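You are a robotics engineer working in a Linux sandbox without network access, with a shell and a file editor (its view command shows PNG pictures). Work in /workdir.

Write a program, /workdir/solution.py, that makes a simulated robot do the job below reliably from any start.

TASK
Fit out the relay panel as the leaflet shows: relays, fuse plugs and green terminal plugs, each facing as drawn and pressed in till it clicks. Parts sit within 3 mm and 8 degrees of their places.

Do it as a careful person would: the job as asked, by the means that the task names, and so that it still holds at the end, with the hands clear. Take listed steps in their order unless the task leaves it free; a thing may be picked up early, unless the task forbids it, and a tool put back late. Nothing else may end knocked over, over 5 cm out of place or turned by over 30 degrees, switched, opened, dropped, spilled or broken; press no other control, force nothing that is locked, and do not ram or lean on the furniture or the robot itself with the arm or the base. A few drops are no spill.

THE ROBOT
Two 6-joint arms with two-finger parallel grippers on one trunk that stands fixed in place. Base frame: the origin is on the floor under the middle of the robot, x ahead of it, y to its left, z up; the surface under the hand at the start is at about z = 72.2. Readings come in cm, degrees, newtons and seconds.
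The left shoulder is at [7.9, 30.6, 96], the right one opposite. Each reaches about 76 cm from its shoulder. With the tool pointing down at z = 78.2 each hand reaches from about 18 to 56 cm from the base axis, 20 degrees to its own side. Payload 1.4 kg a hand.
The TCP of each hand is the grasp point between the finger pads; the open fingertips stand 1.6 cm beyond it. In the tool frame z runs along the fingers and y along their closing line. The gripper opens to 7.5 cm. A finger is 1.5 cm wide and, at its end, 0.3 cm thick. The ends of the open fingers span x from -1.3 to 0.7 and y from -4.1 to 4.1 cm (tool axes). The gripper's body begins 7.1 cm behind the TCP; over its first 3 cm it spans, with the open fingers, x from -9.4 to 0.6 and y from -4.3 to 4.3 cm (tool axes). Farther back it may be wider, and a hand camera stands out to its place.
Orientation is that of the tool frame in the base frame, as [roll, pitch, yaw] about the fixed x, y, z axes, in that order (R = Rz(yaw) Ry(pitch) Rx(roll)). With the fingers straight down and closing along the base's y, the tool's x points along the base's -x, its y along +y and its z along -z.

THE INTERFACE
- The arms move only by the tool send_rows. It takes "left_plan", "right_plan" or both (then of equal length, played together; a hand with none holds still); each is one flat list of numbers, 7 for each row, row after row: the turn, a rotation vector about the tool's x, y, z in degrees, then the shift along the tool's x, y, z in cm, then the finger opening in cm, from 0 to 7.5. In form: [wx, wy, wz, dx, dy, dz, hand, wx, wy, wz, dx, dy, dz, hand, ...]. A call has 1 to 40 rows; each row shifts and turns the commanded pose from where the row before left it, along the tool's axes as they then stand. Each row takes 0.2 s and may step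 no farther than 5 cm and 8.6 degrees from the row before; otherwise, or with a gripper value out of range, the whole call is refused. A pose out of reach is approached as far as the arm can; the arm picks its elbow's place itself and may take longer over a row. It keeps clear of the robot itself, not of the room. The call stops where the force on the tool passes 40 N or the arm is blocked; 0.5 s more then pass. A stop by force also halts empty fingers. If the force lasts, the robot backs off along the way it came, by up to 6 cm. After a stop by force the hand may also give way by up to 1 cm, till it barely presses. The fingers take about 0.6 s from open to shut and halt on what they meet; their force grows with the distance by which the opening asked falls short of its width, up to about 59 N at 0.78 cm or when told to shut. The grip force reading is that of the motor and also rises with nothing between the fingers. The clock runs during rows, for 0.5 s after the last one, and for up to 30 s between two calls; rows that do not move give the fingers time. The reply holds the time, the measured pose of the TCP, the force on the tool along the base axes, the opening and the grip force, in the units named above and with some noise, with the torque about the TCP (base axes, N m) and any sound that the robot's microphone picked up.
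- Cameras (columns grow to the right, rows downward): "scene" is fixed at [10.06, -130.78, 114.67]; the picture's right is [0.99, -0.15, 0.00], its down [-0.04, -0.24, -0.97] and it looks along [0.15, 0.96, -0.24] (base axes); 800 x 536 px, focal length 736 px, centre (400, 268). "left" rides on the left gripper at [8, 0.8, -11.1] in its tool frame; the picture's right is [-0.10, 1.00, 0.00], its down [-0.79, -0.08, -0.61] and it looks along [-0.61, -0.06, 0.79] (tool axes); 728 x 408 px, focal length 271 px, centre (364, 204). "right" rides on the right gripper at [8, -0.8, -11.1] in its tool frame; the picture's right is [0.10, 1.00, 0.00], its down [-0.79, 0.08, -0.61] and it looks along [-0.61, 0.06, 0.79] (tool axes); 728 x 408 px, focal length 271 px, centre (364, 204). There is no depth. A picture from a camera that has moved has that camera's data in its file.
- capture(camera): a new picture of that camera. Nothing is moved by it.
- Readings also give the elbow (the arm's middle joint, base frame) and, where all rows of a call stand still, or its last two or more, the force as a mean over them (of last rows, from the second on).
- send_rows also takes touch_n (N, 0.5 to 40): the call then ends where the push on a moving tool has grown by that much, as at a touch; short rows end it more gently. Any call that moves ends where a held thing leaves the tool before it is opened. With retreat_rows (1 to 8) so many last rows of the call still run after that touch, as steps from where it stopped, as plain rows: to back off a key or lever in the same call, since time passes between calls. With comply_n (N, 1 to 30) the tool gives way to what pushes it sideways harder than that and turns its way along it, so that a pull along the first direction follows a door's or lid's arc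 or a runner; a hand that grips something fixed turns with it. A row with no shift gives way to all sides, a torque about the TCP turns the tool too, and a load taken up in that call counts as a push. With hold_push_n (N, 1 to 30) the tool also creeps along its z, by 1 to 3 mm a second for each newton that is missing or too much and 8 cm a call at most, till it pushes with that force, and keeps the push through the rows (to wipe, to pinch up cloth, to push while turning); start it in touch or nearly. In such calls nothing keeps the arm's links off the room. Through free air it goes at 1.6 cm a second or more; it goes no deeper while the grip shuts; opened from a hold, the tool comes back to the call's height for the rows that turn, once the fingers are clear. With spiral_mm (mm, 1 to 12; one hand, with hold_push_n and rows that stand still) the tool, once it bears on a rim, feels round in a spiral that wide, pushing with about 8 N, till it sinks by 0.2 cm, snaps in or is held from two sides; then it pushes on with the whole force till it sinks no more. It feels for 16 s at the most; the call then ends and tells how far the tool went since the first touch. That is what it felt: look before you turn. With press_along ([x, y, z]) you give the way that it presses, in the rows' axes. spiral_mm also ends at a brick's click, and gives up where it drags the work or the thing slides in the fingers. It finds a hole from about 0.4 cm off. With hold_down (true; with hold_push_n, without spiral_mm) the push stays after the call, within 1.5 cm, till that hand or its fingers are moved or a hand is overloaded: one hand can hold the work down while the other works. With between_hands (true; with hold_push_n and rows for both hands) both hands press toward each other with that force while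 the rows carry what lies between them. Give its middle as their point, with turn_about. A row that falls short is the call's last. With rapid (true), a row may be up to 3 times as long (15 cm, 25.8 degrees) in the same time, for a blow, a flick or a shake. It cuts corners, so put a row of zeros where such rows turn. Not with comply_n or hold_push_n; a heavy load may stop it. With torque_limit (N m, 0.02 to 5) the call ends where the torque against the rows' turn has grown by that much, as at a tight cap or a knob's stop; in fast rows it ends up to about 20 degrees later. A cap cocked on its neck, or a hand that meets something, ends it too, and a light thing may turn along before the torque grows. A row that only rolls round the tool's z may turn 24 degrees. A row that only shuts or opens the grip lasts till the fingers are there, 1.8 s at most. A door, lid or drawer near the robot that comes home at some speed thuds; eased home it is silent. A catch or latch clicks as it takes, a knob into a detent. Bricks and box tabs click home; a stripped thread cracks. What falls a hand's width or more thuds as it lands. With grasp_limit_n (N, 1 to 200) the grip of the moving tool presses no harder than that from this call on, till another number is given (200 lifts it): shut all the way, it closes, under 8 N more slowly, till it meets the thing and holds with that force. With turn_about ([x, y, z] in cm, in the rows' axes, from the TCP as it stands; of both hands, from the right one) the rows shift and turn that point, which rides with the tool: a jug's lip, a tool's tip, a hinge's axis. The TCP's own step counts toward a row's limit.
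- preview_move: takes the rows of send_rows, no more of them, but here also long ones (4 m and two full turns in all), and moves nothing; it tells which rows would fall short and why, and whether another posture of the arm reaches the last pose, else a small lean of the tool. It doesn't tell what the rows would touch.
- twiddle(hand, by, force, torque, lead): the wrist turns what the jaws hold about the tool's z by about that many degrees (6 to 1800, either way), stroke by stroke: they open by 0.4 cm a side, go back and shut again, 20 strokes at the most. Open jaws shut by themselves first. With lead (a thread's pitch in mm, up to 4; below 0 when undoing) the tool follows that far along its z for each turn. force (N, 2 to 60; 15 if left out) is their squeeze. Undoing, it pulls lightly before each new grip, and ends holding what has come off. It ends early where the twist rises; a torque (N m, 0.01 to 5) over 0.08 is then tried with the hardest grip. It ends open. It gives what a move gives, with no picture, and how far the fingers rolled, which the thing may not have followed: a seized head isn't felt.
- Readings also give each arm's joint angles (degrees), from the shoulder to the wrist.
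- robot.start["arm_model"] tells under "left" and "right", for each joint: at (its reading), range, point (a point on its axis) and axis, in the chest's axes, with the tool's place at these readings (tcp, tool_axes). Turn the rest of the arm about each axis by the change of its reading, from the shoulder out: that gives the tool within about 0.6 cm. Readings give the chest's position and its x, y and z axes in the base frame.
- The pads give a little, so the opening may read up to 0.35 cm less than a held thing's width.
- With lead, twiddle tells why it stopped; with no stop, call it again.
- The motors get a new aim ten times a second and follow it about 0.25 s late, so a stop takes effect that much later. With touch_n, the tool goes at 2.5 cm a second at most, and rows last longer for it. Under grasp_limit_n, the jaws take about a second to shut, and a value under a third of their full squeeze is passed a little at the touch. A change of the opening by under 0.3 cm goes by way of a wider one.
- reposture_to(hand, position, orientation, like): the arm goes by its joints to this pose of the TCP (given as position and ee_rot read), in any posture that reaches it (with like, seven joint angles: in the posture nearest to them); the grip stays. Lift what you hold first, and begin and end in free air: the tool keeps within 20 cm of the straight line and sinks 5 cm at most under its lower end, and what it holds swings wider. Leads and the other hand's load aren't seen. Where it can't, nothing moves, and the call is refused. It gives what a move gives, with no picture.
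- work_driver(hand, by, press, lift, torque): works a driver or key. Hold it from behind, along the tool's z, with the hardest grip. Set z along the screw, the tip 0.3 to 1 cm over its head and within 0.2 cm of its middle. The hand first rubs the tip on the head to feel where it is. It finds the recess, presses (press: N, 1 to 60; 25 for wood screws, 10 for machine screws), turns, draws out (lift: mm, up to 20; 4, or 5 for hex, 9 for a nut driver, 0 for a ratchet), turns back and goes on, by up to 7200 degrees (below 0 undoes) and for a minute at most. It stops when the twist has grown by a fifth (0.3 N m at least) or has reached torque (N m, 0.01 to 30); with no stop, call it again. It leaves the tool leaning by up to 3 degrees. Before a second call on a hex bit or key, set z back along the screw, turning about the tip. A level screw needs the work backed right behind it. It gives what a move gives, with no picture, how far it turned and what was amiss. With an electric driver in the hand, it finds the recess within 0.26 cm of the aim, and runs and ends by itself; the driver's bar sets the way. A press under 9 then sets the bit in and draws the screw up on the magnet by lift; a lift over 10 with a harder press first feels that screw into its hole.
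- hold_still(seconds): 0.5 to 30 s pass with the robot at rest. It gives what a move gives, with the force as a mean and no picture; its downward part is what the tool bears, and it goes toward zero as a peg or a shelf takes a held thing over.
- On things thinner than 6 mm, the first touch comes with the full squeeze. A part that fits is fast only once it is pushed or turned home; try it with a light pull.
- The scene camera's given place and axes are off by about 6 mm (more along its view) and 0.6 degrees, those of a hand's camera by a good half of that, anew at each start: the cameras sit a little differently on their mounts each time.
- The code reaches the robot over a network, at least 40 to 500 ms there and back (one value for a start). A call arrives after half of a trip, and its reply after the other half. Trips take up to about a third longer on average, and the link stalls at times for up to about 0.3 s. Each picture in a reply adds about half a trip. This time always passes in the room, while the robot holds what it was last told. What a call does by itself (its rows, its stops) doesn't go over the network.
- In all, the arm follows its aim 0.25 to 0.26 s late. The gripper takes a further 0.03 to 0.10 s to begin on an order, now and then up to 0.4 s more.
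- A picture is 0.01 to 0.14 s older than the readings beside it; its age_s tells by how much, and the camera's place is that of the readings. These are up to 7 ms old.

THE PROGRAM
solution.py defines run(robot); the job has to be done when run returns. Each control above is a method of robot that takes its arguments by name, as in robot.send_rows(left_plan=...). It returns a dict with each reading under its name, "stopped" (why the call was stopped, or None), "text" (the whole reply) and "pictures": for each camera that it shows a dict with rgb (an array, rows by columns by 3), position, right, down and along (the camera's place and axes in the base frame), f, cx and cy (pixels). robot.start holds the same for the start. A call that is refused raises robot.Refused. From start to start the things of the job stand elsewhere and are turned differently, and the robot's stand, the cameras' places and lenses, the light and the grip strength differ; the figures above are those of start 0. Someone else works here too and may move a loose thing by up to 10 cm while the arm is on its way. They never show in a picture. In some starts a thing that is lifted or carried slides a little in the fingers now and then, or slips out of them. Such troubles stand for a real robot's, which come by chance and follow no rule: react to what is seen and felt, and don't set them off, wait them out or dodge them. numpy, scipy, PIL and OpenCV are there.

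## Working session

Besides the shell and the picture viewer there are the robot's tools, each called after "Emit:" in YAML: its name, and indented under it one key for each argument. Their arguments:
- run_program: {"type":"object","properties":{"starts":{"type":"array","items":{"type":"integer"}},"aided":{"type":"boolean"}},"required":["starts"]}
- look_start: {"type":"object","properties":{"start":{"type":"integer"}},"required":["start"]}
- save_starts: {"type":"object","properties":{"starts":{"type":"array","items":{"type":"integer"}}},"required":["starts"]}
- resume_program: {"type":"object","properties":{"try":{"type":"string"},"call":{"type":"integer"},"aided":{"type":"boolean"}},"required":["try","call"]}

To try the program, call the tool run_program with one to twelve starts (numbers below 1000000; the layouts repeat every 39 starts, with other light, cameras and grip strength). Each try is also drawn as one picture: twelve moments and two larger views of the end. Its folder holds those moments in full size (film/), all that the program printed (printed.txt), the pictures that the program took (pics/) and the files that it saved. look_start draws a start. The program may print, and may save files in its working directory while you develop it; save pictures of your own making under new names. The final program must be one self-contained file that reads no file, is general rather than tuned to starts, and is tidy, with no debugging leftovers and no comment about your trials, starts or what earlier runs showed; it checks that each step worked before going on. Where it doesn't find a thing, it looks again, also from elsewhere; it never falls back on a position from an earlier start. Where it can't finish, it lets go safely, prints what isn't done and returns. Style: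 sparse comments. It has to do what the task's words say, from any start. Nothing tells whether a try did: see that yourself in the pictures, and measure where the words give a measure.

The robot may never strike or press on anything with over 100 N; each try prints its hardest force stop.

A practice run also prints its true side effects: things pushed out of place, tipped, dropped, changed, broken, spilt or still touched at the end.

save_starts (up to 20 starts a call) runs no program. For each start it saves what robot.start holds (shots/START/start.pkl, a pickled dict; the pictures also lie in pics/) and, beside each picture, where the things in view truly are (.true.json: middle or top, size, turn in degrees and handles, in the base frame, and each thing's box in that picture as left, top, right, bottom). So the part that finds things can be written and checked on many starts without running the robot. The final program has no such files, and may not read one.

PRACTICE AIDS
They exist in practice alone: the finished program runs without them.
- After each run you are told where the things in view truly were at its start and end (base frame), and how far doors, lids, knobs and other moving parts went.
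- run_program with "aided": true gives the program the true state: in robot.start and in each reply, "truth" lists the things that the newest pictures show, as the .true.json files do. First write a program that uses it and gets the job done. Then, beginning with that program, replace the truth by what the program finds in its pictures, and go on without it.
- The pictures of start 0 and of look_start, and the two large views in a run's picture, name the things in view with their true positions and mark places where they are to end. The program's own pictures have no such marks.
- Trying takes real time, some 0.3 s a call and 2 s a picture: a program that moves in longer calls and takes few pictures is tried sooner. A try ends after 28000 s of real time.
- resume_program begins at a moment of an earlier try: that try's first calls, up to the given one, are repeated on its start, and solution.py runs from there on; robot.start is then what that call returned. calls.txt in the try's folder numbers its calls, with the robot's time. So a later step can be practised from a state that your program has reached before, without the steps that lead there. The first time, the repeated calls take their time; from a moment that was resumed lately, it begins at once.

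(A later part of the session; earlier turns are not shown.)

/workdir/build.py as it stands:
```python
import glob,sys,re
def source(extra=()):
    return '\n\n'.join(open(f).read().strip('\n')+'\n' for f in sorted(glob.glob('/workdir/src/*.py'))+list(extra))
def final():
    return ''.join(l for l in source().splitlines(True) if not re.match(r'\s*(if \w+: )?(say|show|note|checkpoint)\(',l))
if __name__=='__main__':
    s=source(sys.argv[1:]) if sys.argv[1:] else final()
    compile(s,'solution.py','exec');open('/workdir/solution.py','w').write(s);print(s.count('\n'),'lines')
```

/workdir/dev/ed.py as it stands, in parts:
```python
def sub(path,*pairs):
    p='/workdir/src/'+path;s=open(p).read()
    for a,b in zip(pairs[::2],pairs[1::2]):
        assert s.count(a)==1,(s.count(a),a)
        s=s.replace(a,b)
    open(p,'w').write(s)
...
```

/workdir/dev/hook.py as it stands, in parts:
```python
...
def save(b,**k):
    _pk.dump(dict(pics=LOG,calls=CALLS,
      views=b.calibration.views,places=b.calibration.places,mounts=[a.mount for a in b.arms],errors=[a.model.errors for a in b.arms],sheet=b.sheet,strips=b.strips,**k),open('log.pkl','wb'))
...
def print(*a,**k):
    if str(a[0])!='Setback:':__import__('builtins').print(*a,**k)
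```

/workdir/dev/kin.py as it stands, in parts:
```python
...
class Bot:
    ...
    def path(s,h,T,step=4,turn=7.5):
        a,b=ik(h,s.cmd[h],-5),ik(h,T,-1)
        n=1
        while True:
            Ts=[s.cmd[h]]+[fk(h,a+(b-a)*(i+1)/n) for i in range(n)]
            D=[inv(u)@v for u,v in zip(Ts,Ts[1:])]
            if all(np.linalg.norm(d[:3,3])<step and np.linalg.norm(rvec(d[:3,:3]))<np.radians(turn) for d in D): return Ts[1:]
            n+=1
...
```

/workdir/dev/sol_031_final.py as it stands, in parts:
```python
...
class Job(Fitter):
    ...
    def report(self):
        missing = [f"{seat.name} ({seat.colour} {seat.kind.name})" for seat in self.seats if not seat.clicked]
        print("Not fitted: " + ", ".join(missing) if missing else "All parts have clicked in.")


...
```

```bash
cd /workdir; export OPENBLAS_NUM_THREADS=1; python3 - <<'E'
import sys; sys.path.insert(0,'dev')
from ed import sub
sub('k_main.py','''        missing = [f"{seat.name} ({seat.colour} {seat.kind.name})" for seat in self.seats if not seat.clicked]
        print("Not fitted: " + ", ".join(missing) if missing else "All parts have clicked in.")
''','''        unsure = [seat for seat in self.seats if not seat.clicked]
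        for seat in unsure:
            state = "is in its socket, but no click was heard" if seat.filled else "is not fitted"
            print(f"{seat.name} ({seat.colour} {seat.kind.name}) {state}.")
        if not unsure:
            print("All parts have clicked in.")
''')
E
python3 build.py; python3 dev/lint.py; diff solution.py dev/sol_031_final.py; cp solution.py dev/sol_034_final.py; cat dev/chk.py; python3 -c "
print([7800+l for l in (7,8,12,16,18,20,23,26,29,31,32,33,34,36,37)], 7800%39)"
```

```text
2282 lines
unused def run
as_seen {'eye'}
globals set()
attrs set()
undefined set()
longest 136 []
2266,2271c2266,2267
<         unsure = [seat for seat in self.seats if not seat.clicked]
<         for seat in unsure:
<             state = "is in its socket, but no click was heard" if seat.filled else "is not fitted"
<             print(f"{seat.name} ({seat.colour} {seat.kind.name}) {state}.")
<         if not unsure:
<             print("All parts have clicked in.")
---
>         missing = [f"{seat.name} ({seat.colour} {seat.kind.name})" for seat in self.seats if not seat.clicked]
>         print("Not fitted: " + ", ".join(missing) if missing else "All parts have clicked in.")
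import sys,numpy as np
S=dict(o=[(-9,4),(4.5,4)],b=[(-4.5,4),(0,4)],p=[(9,4)],r=[(-9.2,-4.2)],y=[(-5.4,-4.2)],t=[(-.6,-4.5)],v=[(3.7,-4.5)],f=[(8.3,-4.5)])
for l in sys.stdin:
    n,*v=l.split();v=np.array(v,float).reshape(-1,3);x,y,a=v[0];c,s=np.cos(np.radians(a)),np.sin(np.radians(a));e=[];used=set()
    for k,(px,py,pa) in zip('obboprytvf',v[1:]):
        d=np.linalg.norm(np.array(S[k])-(c*(px-x)+s*(py-y),c*(py-y)-s*(px-x)),axis=1);m=180 if k in'ry' else 360
        used.add((k,d.argmin()));e.append((10*d.min(),abs((pa-a+m/2)%m-m/2)))
    print(n,len(used),'seats; worst mm, deg',np.max(e,0).round(1))
[7807, 7808, 7812, 7816, 7818, 7820, 7823, 7826, 7829, 7831, 7832, 7833, 7834, 7836, 7837] 0
```

Emit:
run_program:
  starts: [7807,7808,7812,7816,7818,7820,7823,7826,7829,7831,7832,7833]

```text
start 7807: the program ran to its end; ended at 777 s after 414 calls; force stops 0; side effects: none; picture: runs/034_start7807/film.png
truly, at the start (base frame, cm): relay panel middle [37.1, 2.4, 74.2], turned 137.0 degrees; orange relay middle [55.1, 7.9, 74.4], turned 84.0 degrees; blue relay middle [42.0, 41.9, 75.1], turned -90.0 degrees; blue relay middle [48.8, 23.3, 74.4], turned 30.0 degrees; orange relay middle [61.0, 23.3, 74.4], turned -11.0 degrees; purple relay middle [32.4, 30.6, 74.4], turned -149.0 degrees; red fuse plug middle [43.5, -15.5, 72.8], turned -95.0 degrees; yellow fuse plug middle [49.5, -32.6, 72.8], turned 87.0 degrees; three way terminal plug middle [24.7, -33.5, 73.0], turned -61.0 degrees; five way terminal plug middle [43.4, -36.2, 73.0], turned 159.0 degrees; four way terminal plug middle [26.6, -23.3, 73.0], turned -33.0 degrees; plug strip middle [37.5, -24.5, 72.9], turned -90.0 degrees; fuse strip middle [48.5, -21.5, 72.9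], turned -90.0 degrees; relay strip middle [42.0, 31.5, 72.9], turned -90.0 degrees; leaflet middle [70.9, -4.1, 85.5], turned -82.0 degrees; banana plug middle [71.2, 28.1, 72.6], turned -165.0 degrees
truly, at the end (base frame, cm): relay panel middle [37.1, 2.4, 74.2], turned 137.0 degrees; orange relay middle [31.1, 2.6, 77.7], turned 136.0 degrees; blue relay middle [37.7, -3.6, 77.7], turned 137.0 degrees; blue relay middle [34.4, -0.6, 77.7], turned 138.0 degrees; orange relay middle [40.9, -6.6, 77.7], turned 137.0 degrees; purple relay middle [27.8, 5.6, 77.7], turned 138.0 degrees; red fuse plug middle [46.7, -0.8, 76.8], turned 137.0 degrees; yellow fuse plug middle [43.9, 1.8, 76.8], turned -43.0 degrees; three way terminal plug middle [40.6, 5.3, 76.3], turned 137.0 degrees; five way terminal plug middle [37.5, 8.2, 76.3], turned 137.0 degrees; four way terminal plug middle [34.1, 11.3, 76.3], turned 138.0 degrees; relay strip middle [42.0, 31.5, 72.9], turned -90.0 degrees; plug strip middle [37.5, -24.5, 72.9], turned -90.0 degrees; fuse strip middle [48.5, -21.5, 72.9], turned -90.0 degrees
Setback: it does not lie as it seemed to
All parts have clicked in.

start 7808: the program ran to its end; ended at 802 s after 443 calls; force stops 0; side effects: none; picture: runs/034_start7808/film.png
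truly, at the start (base frame, cm): relay panel middle [45.4, 2.3, 74.2], turned -4.0 degrees; orange relay middle [29.7, 15.1, 74.4], turned 90.0 degrees; blue relay middle [32.3, 42.9, 75.1], turned -64.0 degrees; blue relay middle [60.7, -14.3, 74.4], turned 151.0 degrees; orange relay middle [48.0, 35.0, 74.4], turned 87.0 degrees; purple relay middle [50.0, 20.9, 74.4], turned 132.0 degrees; red fuse plug middle [31.2, -24.0, 72.8], turned 92.0 degrees; yellow fuse plug middle [52.1, -12.9, 72.8], turned 163.0 degrees; three way terminal plug middle [35.7, -13.5, 73.0], turned 82.0 degrees; five way terminal plug middle [33.3, -35.5, 73.0], turned -90.0 degrees; four way terminal plug middle [50.9, -36.5, 73.0], turned -143.0 degrees; relay strip middle [36.8, 33.6, 72.9], turned -64.0 degrees; plug strip middle [42.5, -24.5, 72.9], turned -90.0 degrees; fuse strip middle [53.5, -21.5, 72.9], turned -90.0 degrees
truly, at the end (base frame, cm): relay panel middle [45.4, 2.3, 74.2], turned -4.0 degrees; orange relay middle [36.7, 6.8, 77.7], turned -3.0 degrees; blue relay middle [45.7, 6.3, 77.7], turned -3.0 degrees; blue relay middle [41.2, 6.6, 77.7], turned -4.0 degrees; orange relay middle [50.1, 6.0, 77.7], turned -4.0 degrees; purple relay middle [54.6, 5.7, 77.7], turned -4.0 degrees; red fuse plug middle [36.0, -1.4, 76.8], turned -3.0 degrees; yellow fuse plug middle [39.8, -1.6, 76.8], turned -3.0 degrees; three way terminal plug middle [44.5, -2.2, 76.3], turned -4.0 degrees; five way terminal plug middle [48.8, -2.4, 76.3], turned -4.0 degrees; four way terminal plug middle [53.4, -2.7, 76.3], turned -3.0 degrees; relay strip middle [36.8, 33.6, 72.9], turned -64.0 degrees; plug strip middle [42.5, -24.5, 72.9], turned -90.0 degrees; fuse strip middle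 [53.5, -21.5, 72.9], turned -90.0 degrees
All parts have clicked in.

start 7812: the program ran to its end; ended at 937 s after 497 calls; force stops 0; side effects: none; picture: runs/034_start7812/film.png
truly, at the start (base frame, cm): relay panel middle [49.5, -3.0, 74.2], turned 90.0 degrees; orange relay middle [36.2, -10.2, 74.4], turned -113.0 degrees; blue relay middle [44.6, 39.5, 75.1], turned -85.0 degrees; blue relay middle [55.8, 15.7, 74.4], turned 77.0 degrees; orange relay middle [62.0, 24.6, 74.4], turned -154.0 degrees; purple relay middle [34.3, 1.9, 74.4], turned -35.0 degrees; red fuse plug middle [35.3, -37.2, 72.8], turned 48.0 degrees; yellow fuse plug middle [30.8, -12.4, 72.8], turned -103.0 degrees; three way terminal plug middle [29.7, -2.4, 73.0], turned -106.0 degrees; five way terminal plug middle [48.9, -18.2, 73.0], turned 144.0 degrees; four way terminal plug middle [58.0, -27.2, 73.0], turned -54.0 degrees; relay strip middle [45.5, 29.1, 72.9], turned -85.0 degrees; plug strip middle [42.5, -29.5, 72.9], turned -90.0 degrees; fuse strip middle [53.5, -26.5, 72.9], turned -90.0 degrees
truly, at the end (base frame, cm): relay panel middle [49.5, -3.0, 74.2], turned 90.0 degrees; orange relay middle [45.5, -12.0, 77.7], turned 90.0 degrees; blue relay middle [45.5, -7.6, 77.7], turned 90.0 degrees; blue relay middle [45.5, -3.1, 77.7], turned 90.0 degrees; orange relay middle [45.5, 1.5, 77.7], turned 90.0 degrees; purple relay middle [45.5, 6.0, 77.7], turned 89.0 degrees; red fuse plug middle [53.7, -12.2, 76.8], turned 90.0 degrees; yellow fuse plug middle [53.8, -8.4, 76.8], turned 91.0 degrees; three way terminal plug middle [54.0, -3.6, 76.3], turned 90.0 degrees; five way terminal plug middle [54.0, 0.7, 76.3], turned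 90.0 degrees; four way terminal plug middle [54.0, 5.3, 76.3], turned 89.0 degrees; plug strip middle [42.5, -29.5, 72.9], turned -90.0 degrees; relay strip middle [45.5, 29.1, 72.9], turned -85.0 degrees; fuse strip middle [53.3, -26.6, 72.9], turned -90.0 degrees
All parts have clicked in.

start 7816: the program ran to its end; ended at 843 s after 415 calls; force stops 0; side effects: none; picture: runs/034_start7816/film.png
truly, at the start (base frame, cm): relay panel middle [48.1, 2.2, 74.2], turned 91.0 degrees; orange relay middle [58.8, 19.8, 74.4], turned 112.0 degrees; blue relay middle [52.0, 41.9, 75.1], turned -90.0 degrees; blue relay middle [37.0, 19.0, 74.4], turned -119.0 degrees; orange relay middle [43.0, 28.4, 74.4], turned -109.0 degrees; purple relay middle [43.3, 36.5, 74.4], turned -18.0 degrees; red fuse plug middle [54.8, -31.8, 72.8], turned -166.0 degrees; yellow fuse plug middle [42.6, -38.1, 72.8], turned 55.0 degrees; three way terminal plug middle [64.6, -32.2, 73.0], turned -111.0 degrees; five way terminal plug middle [35.2, -15.7, 73.0], turned -23.0 degrees; four way terminal plug middle [42.9, -24.7, 73.0], turned 46.0 degrees; relay strip middle [52.0, 31.5, 72.9], turned -90.0 degrees; plug strip middle [47.5, -24.5, 72.9], turned -90.0 degrees; fuse strip middle [58.5, -21.5, 72.9], turned -90.0 degrees
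truly, at the end (base frame, cm): relay panel middle [48.1, 2.2, 74.2], turned 91.0 degrees; orange relay middle [44.0, 6.7, 77.7], turned 91.0 degrees; blue relay middle [44.1, 2.1, 77.7], turned 91.0 degrees; blue relay middle [44.1, -2.4, 77.7], turned 91.0 degrees; orange relay middle [44.1, -6.8, 77.7], turned 91.0 degrees; purple relay middle [44.0, 11.2, 77.7], turned 91.0 degrees; red fuse plug middle [52.3, -7.0, 76.8], turned 90.0 degrees; yellow fuse plug middle [52.3, -3.2, 76.8], turned 90.0 degrees; three way terminal plug middle [52.5, 1.6, 76.3], turned 90.0 degrees; five way terminal plug middle [52.5, 5.9, 76.3], turned 91.0 degrees; four way terminal plug middle [52.5, 10.5, 76.3], turned 91.0 degrees; relay strip middle [52.0, 31.5, 72.9], turned -90.0 degrees; plug strip middle [47.5, -24.5, 72.9], turned -90.0 degrees; fuse strip middle [58.5, -21.5, 72.9], turned -90.0 degrees
All parts have clicked in.

start 7818: the program ran to its end; ended at 817 s after 412 calls; force stops 0; side effects: none; picture: runs/034_start7818/film.png
truly, at the start (base frame, cm): relay panel middle [46.4, 8.1, 74.2], turned 91.0 degrees; orange relay middle [29.4, -3.2, 74.4], turned -129.0 degrees; blue relay middle [46.4, 47.5, 75.1], turned -99.0 degrees; blue relay middle [57.6, 42.0, 74.4], turned 12.0 degrees; orange relay middle [27.5, 11.8, 74.4], turned -114.0 degrees; purple relay middle [25.3, 32.9, 74.4], turned 55.0 degrees; red fuse plug middle [31.8, 5.0, 72.8], turned 173.0 degrees; yellow fuse plug middle [55.0, -11.7, 72.8], turned 55.0 degrees; three way terminal plug middle [35.5, -33.6, 73.0], turned -9.0 degrees; five way terminal plug middle [42.7, -34.2, 73.0], turned 73.0 degrees; four way terminal plug middle [32.9, -2.9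, 73.0], turned -86.0 degrees; plug strip middle [37.5, -19.5, 72.9], turned -90.0 degrees; fuse strip middle [48.5, -16.5, 72.9], turned -90.0 degrees; relay strip middle [44.8, 37.2, 72.9], turned -99.0 degrees; leaflet middle [68.9, 5.7, 85.5], turned -89.0 degrees
truly, at the end (base frame, cm): relay panel middle [46.4, 8.1, 74.2], turned 91.0 degrees; orange relay middle [42.5, -0.9, 77.7], turned 91.0 degrees; blue relay middle [42.5, 3.5, 77.7], turned 90.0 degrees; blue relay middle [42.4, 8.0, 77.7], turned 91.0 degrees; orange relay middle [42.4, 12.5, 77.7], turned 91.0 degrees; purple relay middle [42.3, 17.1, 77.7], turned 91.0 degrees; red fuse plug middle [50.7, -1.1, 76.8], turned 91.0 degrees; yellow fuse plug middle [50.6, 2.7, 76.8], turned 90.0 degrees; three way terminal plug middle [50.9, 7.6, 76.3], turned 91.0 degrees; five way terminal plug middle [50.8, 11.9, 76.3], turned 90.0 degrees; four way terminal plug middle [50.8, 16.5, 76.3], turned 91.0 degrees; relay strip middle [44.8, 37.2, 72.9], turned -99.0 degrees; plug strip middle [37.5, -19.5, 72.9], turned -90.0 degrees; fuse strip middle [48.5, -16.5, 72.9], turned -90.0 degrees
All parts have clicked in.

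start 7820: the program ran to its end; ended at 780 s after 438 calls; force stops 0; side effects: none; picture: runs/034_start7820/film.png
truly, at the start (base frame, cm): relay panel middle [51.7, -3.2, 74.2], turned -87.0 degrees; orange relay middle [60.8, 16.1, 74.4], turned -121.0 degrees; blue relay middle [49.3, 41.5, 75.1], turned -94.0 degrees; blue relay middle [32.6, -2.9, 74.4], turned -51.0 degrees; orange relay middle [60.7, 23.1, 74.4], turned -117.0 degrees; purple relay middle [37.4, 24.3, 74.4], turned 1.0 degrees; red fuse plug middle [32.4, -9.6, 72.8], turned -75.0 degrees; yellow fuse plug middle [48.9, -22.8, 72.8], turned 85.0 degrees; three way terminal plug middle [59.3, -29.2, 73.0], turned 160.0 degrees; five way terminal plug middle [34.4, 10.7, 73.0], turned -135.0 degrees; four way terminal plug middle [33.9, -16.1, 73.0], turned 45.0 degrees; plug strip middle [42.5, -29.5, 72.9], turned -90.0 degrees; fuse strip middle [53.5, -26.5, 72.9], turned -90.0 degrees; relay strip middle [48.6, 31.1, 72.9], turned -94.0 degrees
truly, at the end (base frame, cm): relay panel middle [51.6, -3.2, 74.2], turned -87.0 degrees; orange relay middle [55.1, 6.0, 77.7], turned -87.0 degrees; blue relay middle [55.3, 1.5, 77.7], turned -86.0 degrees; blue relay middle [55.6, -3.1, 77.7], turned -87.0 degrees; orange relay middle [55.7, -7.5, 77.7], turned -87.0 degrees; purple relay middle [56.0, -12.1, 77.7], turned -87.0 degrees; red fuse plug middle [46.9, 5.8, 76.8], turned 93.0 degrees; yellow fuse plug middle [47.2, 2.0, 76.8], turned 93.0 degrees; three way terminal plug middle [47.1, -2.9, 76.3], turned -87.0 degrees; five way terminal plug middle [47.3, -7.1, 76.3], turned -88.0 degrees; four way terminal plug middle [47.5, -11.7, 76.3],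 turned -87.0 degrees; plug strip middle [42.5, -29.5, 72.9], turned -90.0 degrees; fuse strip middle [54.0, -26.5, 72.9], turned -95.0 degrees
Setback: the grasp missed
All parts have clicked in.

start 7823: the program ran to its end; ended at 751 s after 435 calls; force stops 0; side effects: none; picture: runs/034_start7823/film.png
truly, at the start (base frame, cm): relay panel middle [41.5, 3.2, 74.2], turned -170.0 degrees; orange relay middle [31.3, 23.0, 74.4], turned 77.0 degrees; blue relay middle [46.8, 47.9, 75.1], turned -88.0 degrees; blue relay middle [29.8, 41.7, 74.4], turned 70.0 degrees; orange relay middle [47.3, 18.8, 74.4], turned 11.0 degrees; purple relay middle [54.6, 32.3, 74.4], turned 110.0 degrees; red fuse plug middle [61.7, -23.1, 72.8], turned 153.0 degrees; yellow fuse plug middle [30.0, -17.5, 72.8], turned 46.0 degrees; three way terminal plug middle [36.0, -8.9, 73.0], turned 178.0 degrees; five way terminal plug middle [46.7, -34.3, 73.0], turned 21.0 degrees; four way terminal plug middle [34.2, -21.1, 73.0], turned -105.0 degrees; plug strip middle [42.5, -19.5, 72.9], turned -90.0 degrees; fuse strip middle [53.5, -16.5, 72.9], turned -90.0 degrees; relay strip middle [47.1, 37.5, 72.9], turned -88.0 degrees
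truly, at the end (base frame, cm): relay panel middle [41.5, 3.2, 74.2], turned -170.0 degrees; orange relay middle [51.1, 0.8, 77.7], turned -169.0 degrees; blue relay middle [46.7, 0.1, 77.7], turned -170.0 degrees; blue relay middle [42.2, -0.8, 77.7], turned -170.0 degrees; orange relay middle [37.8, -1.5, 77.7], turned -170.0 degrees; purple relay middle [33.4, -2.3, 77.7], turned -169.0 degrees; yellow fuse plug middle [46.1, 8.3, 76.8], turned 10.0 degrees; three way terminal plug middle [41.4, 7.7, 76.3], turned -170.0 degrees; five way terminal plug middle [37.1, 7.0, 76.3], turned -170.0 degrees; four way terminal plug middle [32.6, 6.2, 76.3], turned -170.0 degrees; relay strip middle [47.1, 37.5, 72.9], turned -88.0 degrees; plug strip middle [42.5, -19.5, 72.9], turned -90.0 degrees; fuse strip middle [53.5, -16.5, 72.9], turned -90.0 degrees
All parts have clicked in.

start 7826: the program ran to its end; ended at 918 s after 468 calls; force stops 0; side effects: none; picture: runs/034_start7826/film.png
truly, at the start (base frame, cm): relay panel middle [48.3, 12.7, 74.2], turned -88.0 degrees; orange relay middle [31.3, 24.4, 74.4], turned 175.0 degrees; blue relay middle [47.0, 51.9, 75.1], turned -90.0 degrees; blue relay middle [38.0, 32.8, 74.4], turned -65.0 degrees; orange relay middle [57.3, 37.2, 74.4], turned 111.0 degrees; purple relay middle [31.4, 16.5, 74.4], turned 96.0 degrees; red fuse plug middle [58.7, -5.1, 72.8], turned -1.0 degrees; yellow fuse plug middle [55.9, -23.7, 72.8], turned 14.0 degrees; three way terminal plug middle [62.7, -24.8, 73.0], turned 151.0 degrees; five way terminal plug middle [30.4, -3.2, 73.0], turned 123.0 degrees; four way terminal plug middle [33.8, -18.8, 73.0], turned -37.0 degrees; relay strip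 middle [47.0, 41.5, 72.9], turned -90.0 degrees; plug strip middle [42.5, -14.5, 72.9], turned -90.0 degrees; leaflet middle [73.1, 9.8, 85.5], turned -93.0 degrees
truly, at the end (base frame, cm): relay panel middle [48.3, 12.7, 74.2], turned -88.0 degrees; orange relay middle [51.9, 21.8, 77.7], turned -88.0 degrees; blue relay middle [52.3, 12.9, 77.7], turned -88.0 degrees; blue relay middle [52.1, 17.3, 77.7], turned -88.0 degrees; orange relay middle [52.5, 8.3, 77.7], turned -88.0 degrees; purple relay middle [52.7, 3.9, 77.7], turned -88.0 degrees; red fuse plug middle [43.7, 21.7, 76.8], turned 93.0 degrees; yellow fuse plug middle [43.9, 17.9, 76.8], turned 92.0 degrees; three way terminal plug middle [43.8, 13.1, 76.3], turned -88.0 degrees; five way terminal plug middle [44.0, 8.8, 76.3], turned -88.0 degrees; four way terminal plug middle [44.2, 4.2, 76.3], turned -88.0 degrees; relay strip middle [47.0, 41.5, 72.9], turned -90.0 degrees; plug strip middle [42.5, -14.5, 72.9], turned -90.0 degrees
All parts have clicked in.

start 7829: the program ran to its end; ended at 799 s after 442 calls; force stops 0; side effects: none; picture: runs/034_start7829/film.png
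truly, at the start (base frame, cm): relay panel middle [41.9, -0.1, 74.2], turned -173.0 degrees; orange relay middle [54.3, 13.8, 74.4], turned -117.0 degrees; blue relay middle [37.1, 41.9, 75.1], turned -109.0 degrees; blue relay middle [56.3, 32.8, 74.4], turned 104.0 degrees; orange relay middle [43.6, 27.2, 74.4], turned 26.0 degrees; purple relay middle [51.7, 18.7, 74.4], turned -37.0 degrees; red fuse plug middle [63.8, -28.7, 72.8], turned -7.0 degrees; three way terminal plug middle [29.4, -26.7, 73.0], turned 139.0 degrees; five way terminal plug middle [29.1, -36.3, 73.0], turned -102.0 degrees; four way terminal plug middle [45.0, -12.2, 73.0], turned -120.0 degrees; plug strip middle [37.5, -24.5, 72.9], turned -90.0 degrees; fuse strip middle [48.5, -21.5, 72.9], turned -90.0 degrees; relay strip middle [33.7, 32.1, 72.9], turned -109.0 degrees; leaflet middle [68.7, 0.8, 85.5], turned -91.0 degrees
truly, at the end (base frame, cm): relay panel middle [41.9, -0.1, 74.2], turned -173.0 degrees; orange relay middle [38.0, -4.6, 77.7], turned -173.0 degrees; blue relay middle [42.4, -4.0, 77.7], turned -174.0 degrees; blue relay middle [46.8, -3.6, 77.7], turned -173.0 degrees; orange relay middle [51.4, -3.0, 77.7], turned -173.0 degrees; purple relay middle [33.5, -5.1, 77.7], turned -173.0 degrees; red fuse plug middle [50.6, 5.1, 76.8], turned -173.0 degrees; yellow fuse plug middle [46.8, 4.7, 76.8], turned 7.0 degrees; three way terminal plug middle [42.0, 4.4, 76.3], turned -173.0 degrees; five way terminal plug middle [37.7, 3.9, 76.3], turned -173.0 degrees; four way terminal plug middle [33.2, 3.4, 76.3], turned -173.0 degrees; relay strip middle [33.7, 32.1, 72.9], turned -109.0 degrees; plug strip middle [37.5, -24.5, 72.9], turned -90.0 degrees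; fuse strip middle [48.5, -21.5, 72.9], turned -90.0 degrees
Setback: the part is no longer there
Setback: it does not look like the part
All parts have clicked in.

start 7831: the program ran to its end; ended at 940 s after 485 calls; force stops 0; side effects: none; picture: runs/034_start7831/film.png
truly, at the start (base frame, cm): relay panel middle [45.5, 13.4, 74.2], turned -95.0 degrees; orange relay middle [32.5, 18.2, 74.4], turned 176.0 degrees; blue relay middle [40.7, 53.4, 75.1], turned -96.0 degrees; blue relay middle [24.2, 17.9, 74.4], turned -103.0 degrees; orange relay middle [25.5, 39.5, 74.4], turned -100.0 degrees; purple relay middle [46.6, 33.6, 74.4], turned 24.0 degrees; red fuse plug middle [32.5, 12.0, 72.8], turned 172.0 degrees; yellow fuse plug middle [24.5, -12.8, 72.8], turned -119.0 degrees; three way terminal plug middle [30.2, -19.4, 73.0], turned 162.0 degrees; five way terminal plug middle [32.0, 4.1, 73.0], turned -167.0 degrees; four way terminal plug middle [26.4, 4.7, 73.0], turned -134.0 degrees; plug strip middle [37.5, -14.5, 72.9], turned -90.0 degrees; relay strip middle [39.6, 43.0, 72.9], turned -96.0 degrees; fuse strip middle [48.5, -11.5, 72.9], turned -90.0 degrees; leaflet middle [67.0, 9.9, 85.5], turned -90.0 degrees
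truly, at the end (base frame, cm): relay panel middle [45.5, 13.4, 74.2], turned -95.0 degrees; orange relay middle [50.2, 22.0, 77.7], turned -95.0 degrees; blue relay middle [49.5, 13.1, 77.7], turned -94.0 degrees; blue relay middle [49.9, 17.6, 77.7], turned -94.0 degrees; orange relay middle [49.2, 8.5, 77.7], turned -93.0 degrees; purple relay middle [48.8, 4.1, 77.7], turned -95.0 degrees; red fuse plug middle [42.1, 22.9, 76.8], turned 85.0 degrees; yellow fuse plug middle [41.8, 19.1, 76.8], turned 86.0 degrees; three way terminal plug middle [41.1, 14.3, 76.3], turned -94.0 degrees; five way terminal plug middle [40.7, 10.0, 76.3], turned -95.0 degrees; four way terminal plug middle [40.4, 5.5, 76.3], turned -94.0 degrees; relay strip middle [39.6, 43.0, 72.9], turned -96.0 degrees; plug strip middle [37.5, -14.5, 72.9], turned -90.0 degrees; fuse strip middle [48.5, -11.5, 72.9], turned -90.0 degrees
All parts have clicked in.

start 7832: the program ran to its end; ended at 819 s after 472 calls; force stops 0; side effects: none; picture: runs/034_start7832/film.png
truly, at the start (base frame, cm): relay panel middle [39.7, 5.9, 74.2], turned -166.0 degrees; orange relay middle [36.4, 22.4, 74.4], turned 170.0 degrees; blue relay middle [43.0, 51.4, 75.1], turned -91.0 degrees; blue relay middle [53.4, 25.7, 74.4], turned 44.0 degrees; orange relay middle [32.3, 29.4, 74.4], turned -106.0 degrees; purple relay middle [47.0, 20.9, 74.4], turned 171.0 degrees; red fuse plug middle [30.3, -25.1, 72.8], turned -40.0 degrees; yellow fuse plug middle [26.7, -16.0, 72.8], turned 146.0 degrees; three way terminal plug middle [59.5, -17.1, 73.0], turned 175.0 degrees; five way terminal plug middle [26.9, -30.4, 73.0], turned 80.0 degrees; four way terminal plug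 middle [56.7, -8.9, 73.0], turned 121.0 degrees; plug strip middle [37.5, -19.5, 72.9], turned -90.0 degrees; fuse strip middle [48.5, -16.5, 72.9], turned -90.0 degrees; relay strip middle [42.9, 41.0, 72.9], turned -91.0 degrees; leaflet middle [70.2, 8.4, 85.5], turned -88.0 degrees
truly, at the end (base frame, cm): relay panel middle [39.7, 5.9, 74.2], turned -166.0 degrees; orange relay middle [36.4, 1.0, 77.7], turned -166.0 degrees; blue relay middle [45.1, 3.1, 77.7], turned -166.0 degrees; blue relay middle [40.7, 2.1, 77.7], turned -166.0 degrees; orange relay middle [49.5, 4.2, 77.7], turned -167.0 degrees; purple relay middle [31.9, -0.1, 77.7], turned -166.0 degrees; red fuse plug middle [47.7, 12.2, 76.8], turned 14.0 degrees; yellow fuse plug middle [44.0, 11.3, 76.8], turned 15.0 degrees; three way terminal plug middle [39.2, 10.4, 76.3], turned -166.0 degrees; five way terminal plug middle [35.1, 9.4, 76.3], turned -166.0 degrees; four way terminal plug middle [30.6, 8.3, 76.3], turned -166.0 degrees; relay strip middle [42.9, 41.0, 72.9], turned -91.0 degrees; plug strip middle [37.5, -19.5, 72.9], turned -90.0 degrees; fuse strip middle [48.5, -16.5, 72.9], turned -90.0 degrees
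Setback: the part has slid
All parts have clicked in.

start 7833: the program ran to its end; ended at 792 s after 433 calls; force stops 0; side effects: none; picture: runs/034_start7833/film.png
truly, at the start (base frame, cm): relay panel middle [49.9, -3.3, 74.2], turned -87.0 degrees; orange relay middle [31.7, 11.5, 74.4], turned -97.0 degrees; blue relay middle [45.4, 40.1, 75.1], turned -91.0 degrees; blue relay middle [36.8, 0.7, 74.4], turned -14.0 degrees; orange relay middle [54.7, 15.7, 74.4], turned -53.0 degrees; purple relay middle [61.6, 20.3, 74.4], turned -52.0 degrees; red fuse plug middle [61.1, -20.4, 72.8], turned 165.0 degrees; yellow fuse plug middle [29.8, -35.4, 72.8], turned -79.0 degrees; three way terminal plug middle [33.2, -5.8, 73.0], turned 117.0 degrees; five way terminal plug middle [45.6, -19.5, 73.5], turned -72.0 degrees; four way terminal plug middle [55.9, -20.0, 73.0], turned 4.0 degrees; relay strip middle [45.3, 29.7, 72.9], turned -91.0 degrees; plug strip middle [42.5, -29.5, 72.9], turned -90.0 degrees; fuse strip middle [53.5, -26.5, 72.9], turned -90.0 degrees
truly, at the end (base frame, cm): relay panel middle [49.9, -3.3, 74.2], turned -87.0 degrees; orange relay middle [53.4, 6.0, 77.7], turned -87.0 degrees; blue relay middle [53.6, 1.5, 77.7], turned -87.0 degrees; blue relay middle [53.9, -3.1, 77.7], turned -87.0 degrees; orange relay middle [54.1, -7.5, 77.7], turned -86.0 degrees; purple relay middle [54.4, -12.1, 77.7], turned -87.0 degrees; red fuse plug middle [45.3, 5.7, 76.8], turned 94.0 degrees; yellow fuse plug middle [45.5, 1.9, 76.8], turned 93.0 degrees; three way terminal plug middle [45.4, -2.9, 76.3], turned -87.0 degrees; five way terminal plug middle [45.6, -7.2, 76.3], turned -87.0 degrees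; four way terminal plug middle [45.9, -11.8, 76.3], turned -87.0 degrees; plug strip middle [42.5, -29.5, 72.9], turned -90.0 degrees; relay strip middle [45.2, 29.7, 72.9], turned -90.0 degrees; fuse strip middle [53.5, -26.5, 72.9], turned -90.0 degrees
Setback: it does not look like the part
All parts have clicked in.
```

```bash
cd /workdir; python3 dev/chk.py <<'E'
7807 37.1 2.4 137 31.1 2.6 136 37.7 -3.6 137 34.4 -0.6 138 40.9 -6.6 137 27.8 5.6 138 46.7 -0.8 137 43.9 1.8 -43 40.6 5.3 137 37.5 8.2 137 34.1 11.3 138
7808 45.4 2.3 -4 36.7 6.8 -3 45.7 6.3 -3 41.2 6.6 -4 50.1 6.0 -4 54.6 5.7 -4 36.0 -1.4 -3 39.8 -1.6 -3 44.5 -2.2 -4 48.8 -2.4 -4 53.4 -2.7 -3
7812 49.5 -3.0 90 45.5 -12.0 90 45.5 -7.6 90 45.5 -3.1 90 45.5 1.5 90 45.5 6.0 89 53.7 -12.2 90 53.8 -8.4 91 54.0 -3.6 90 54.0 0.7 90 54.0 5.3 89
7816 48.1 2.2 91 44.0 6.7 91 44.1 2.1 91 44.1 -2.4 91 44.1 -6.8 91 44.0 11.2 91 52.3 -7.0 90 52.3 -3.2 90 52.5 1.6 90 52.5 5.9 91 52.5 10.5 91
7818 46.4 8.1 91 42.5 -0.9 91 42.5 3.5 90 42.4 8.0 91 42.4 12.5 91 42.3 17.1 91 50.7 -1.1 91 50.6 2.7 90 50.9 7.6 91 50.8 11.9 90 50.8 16.5 91
7820 51.6 -3.2 -87 55.1 6.0 -87 55.3 1.5 -86 55.6 -3.1 -87 55.7 -7.5 -87 56.0 -12.1 -87 46.9 5.8 93 47.2 2.0 93 47.1 -2.9 -87 47.3 -7.1 -88 47.5 -11.7 -87
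7826 48.3 12.7 -88 51.9 21.8 -88 52.3 12.9 -88 52.1 17.3 -88 52.5 8.3 -88 52.7 3.9 -88 43.7 21.7 93 43.9 17.9 92 43.8 13.1 -88 44.0 8.8 -88 44.2 4.2 -88
7829 41.9 -0.1 -173 38.0 -4.6 -173 42.4 -4.0 -174 46.8 -3.6 -173 51.4 -3.0 -173 33.5 -5.1 -173 50.6 5.1 -173 46.8 4.7 7 42.0 4.4 -173 37.7 3.9 -173 33.2 3.4 -173
7831 45.5 13.4 -95 50.2 22.0 -95 49.5 13.1 -94 49.9 17.6 -94 49.2 8.5 -93 48.8 4.1 -95 42.1 22.9 85 41.8 19.1 86 41.1 14.3 -94 40.7 10.0 -95 40.4 5.5 -94
7832 39.7 5.9 -166 36.4 1.0 -166 45.1 3.1 -166 40.7 2.1 -166 49.5 4.2 -167 31.9 -0.1 -166 47.7 12.2 14 44.0 11.3 15 39.2 10.4 -166 35.1 9.4 -166 30.6 8.3 -166
7833 49.9 -3.3 -87 53.4 6.0 -87 53.6 1.5 -87 53.9 -3.1 -87 54.1 -7.5 -86 54.4 -12.1 -87 45.3 5.7 94 45.5 1.9 93 45.4 -2.9 -87 45.6 -7.2 -87 45.9 -11.8 -87
E
sed "s/obboprytvf/obbopytvf/" dev/chk.py > /tmp/chk9.py; echo "7823 41.5 3.2 -170 51.1 0.8 -169 46.7 0.1 -170 42.2 -0.8 -170 37.8 -1.5 -170 33.4 -2.3 -169 46.1 8.3 10 41.4 7.7 -170 37.1 7.0 -170 32.6 6.2 -170" | python3 /tmp/chk9.py
python3 - <<'E'
from PIL import Image
import glob
fs=sorted(glob.glob('runs/034_start7823/pics/*.png'))[-4:]
ims=[Image.open(f) for f in fs];print(fs)
W,H=ims[0].size
o=Image.new('RGB',(2*W,2*H))
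for i,m in enumerate(ims):o.paste(m,((i%2)*W,(i//2)*H))
o.save('/tmp/m7823.png')
E
```

```text
7807 10 seats; worst mm, deg [0.8 1. ]
7808 10 seats; worst mm, deg [1.7 1. ]
7812 10 seats; worst mm, deg [1. 1.]
7816 10 seats; worst mm, deg [1.8 1. ]
7818 10 seats; worst mm, deg [1.2 1. ]
7820 10 seats; worst mm, deg [1.4 1. ]
7826 10 seats; worst mm, deg [1.2 1. ]
7829 10 seats; worst mm, deg [1.2 1. ]
7831 10 seats; worst mm, deg [1.3 2. ]
7832 10 seats; worst mm, deg [1.2 1. ]
7833 10 seats; worst mm, deg [1.1 1. ]
7823 9 seats; worst mm, deg [1. 1.]
['runs/034_start7823/pics/467_left.png', 'runs/034_start7823/pics/469_left.png', 'runs/034_start7823/pics/471_left.png', 'runs/034_start7823/pics/473_left.png']
```

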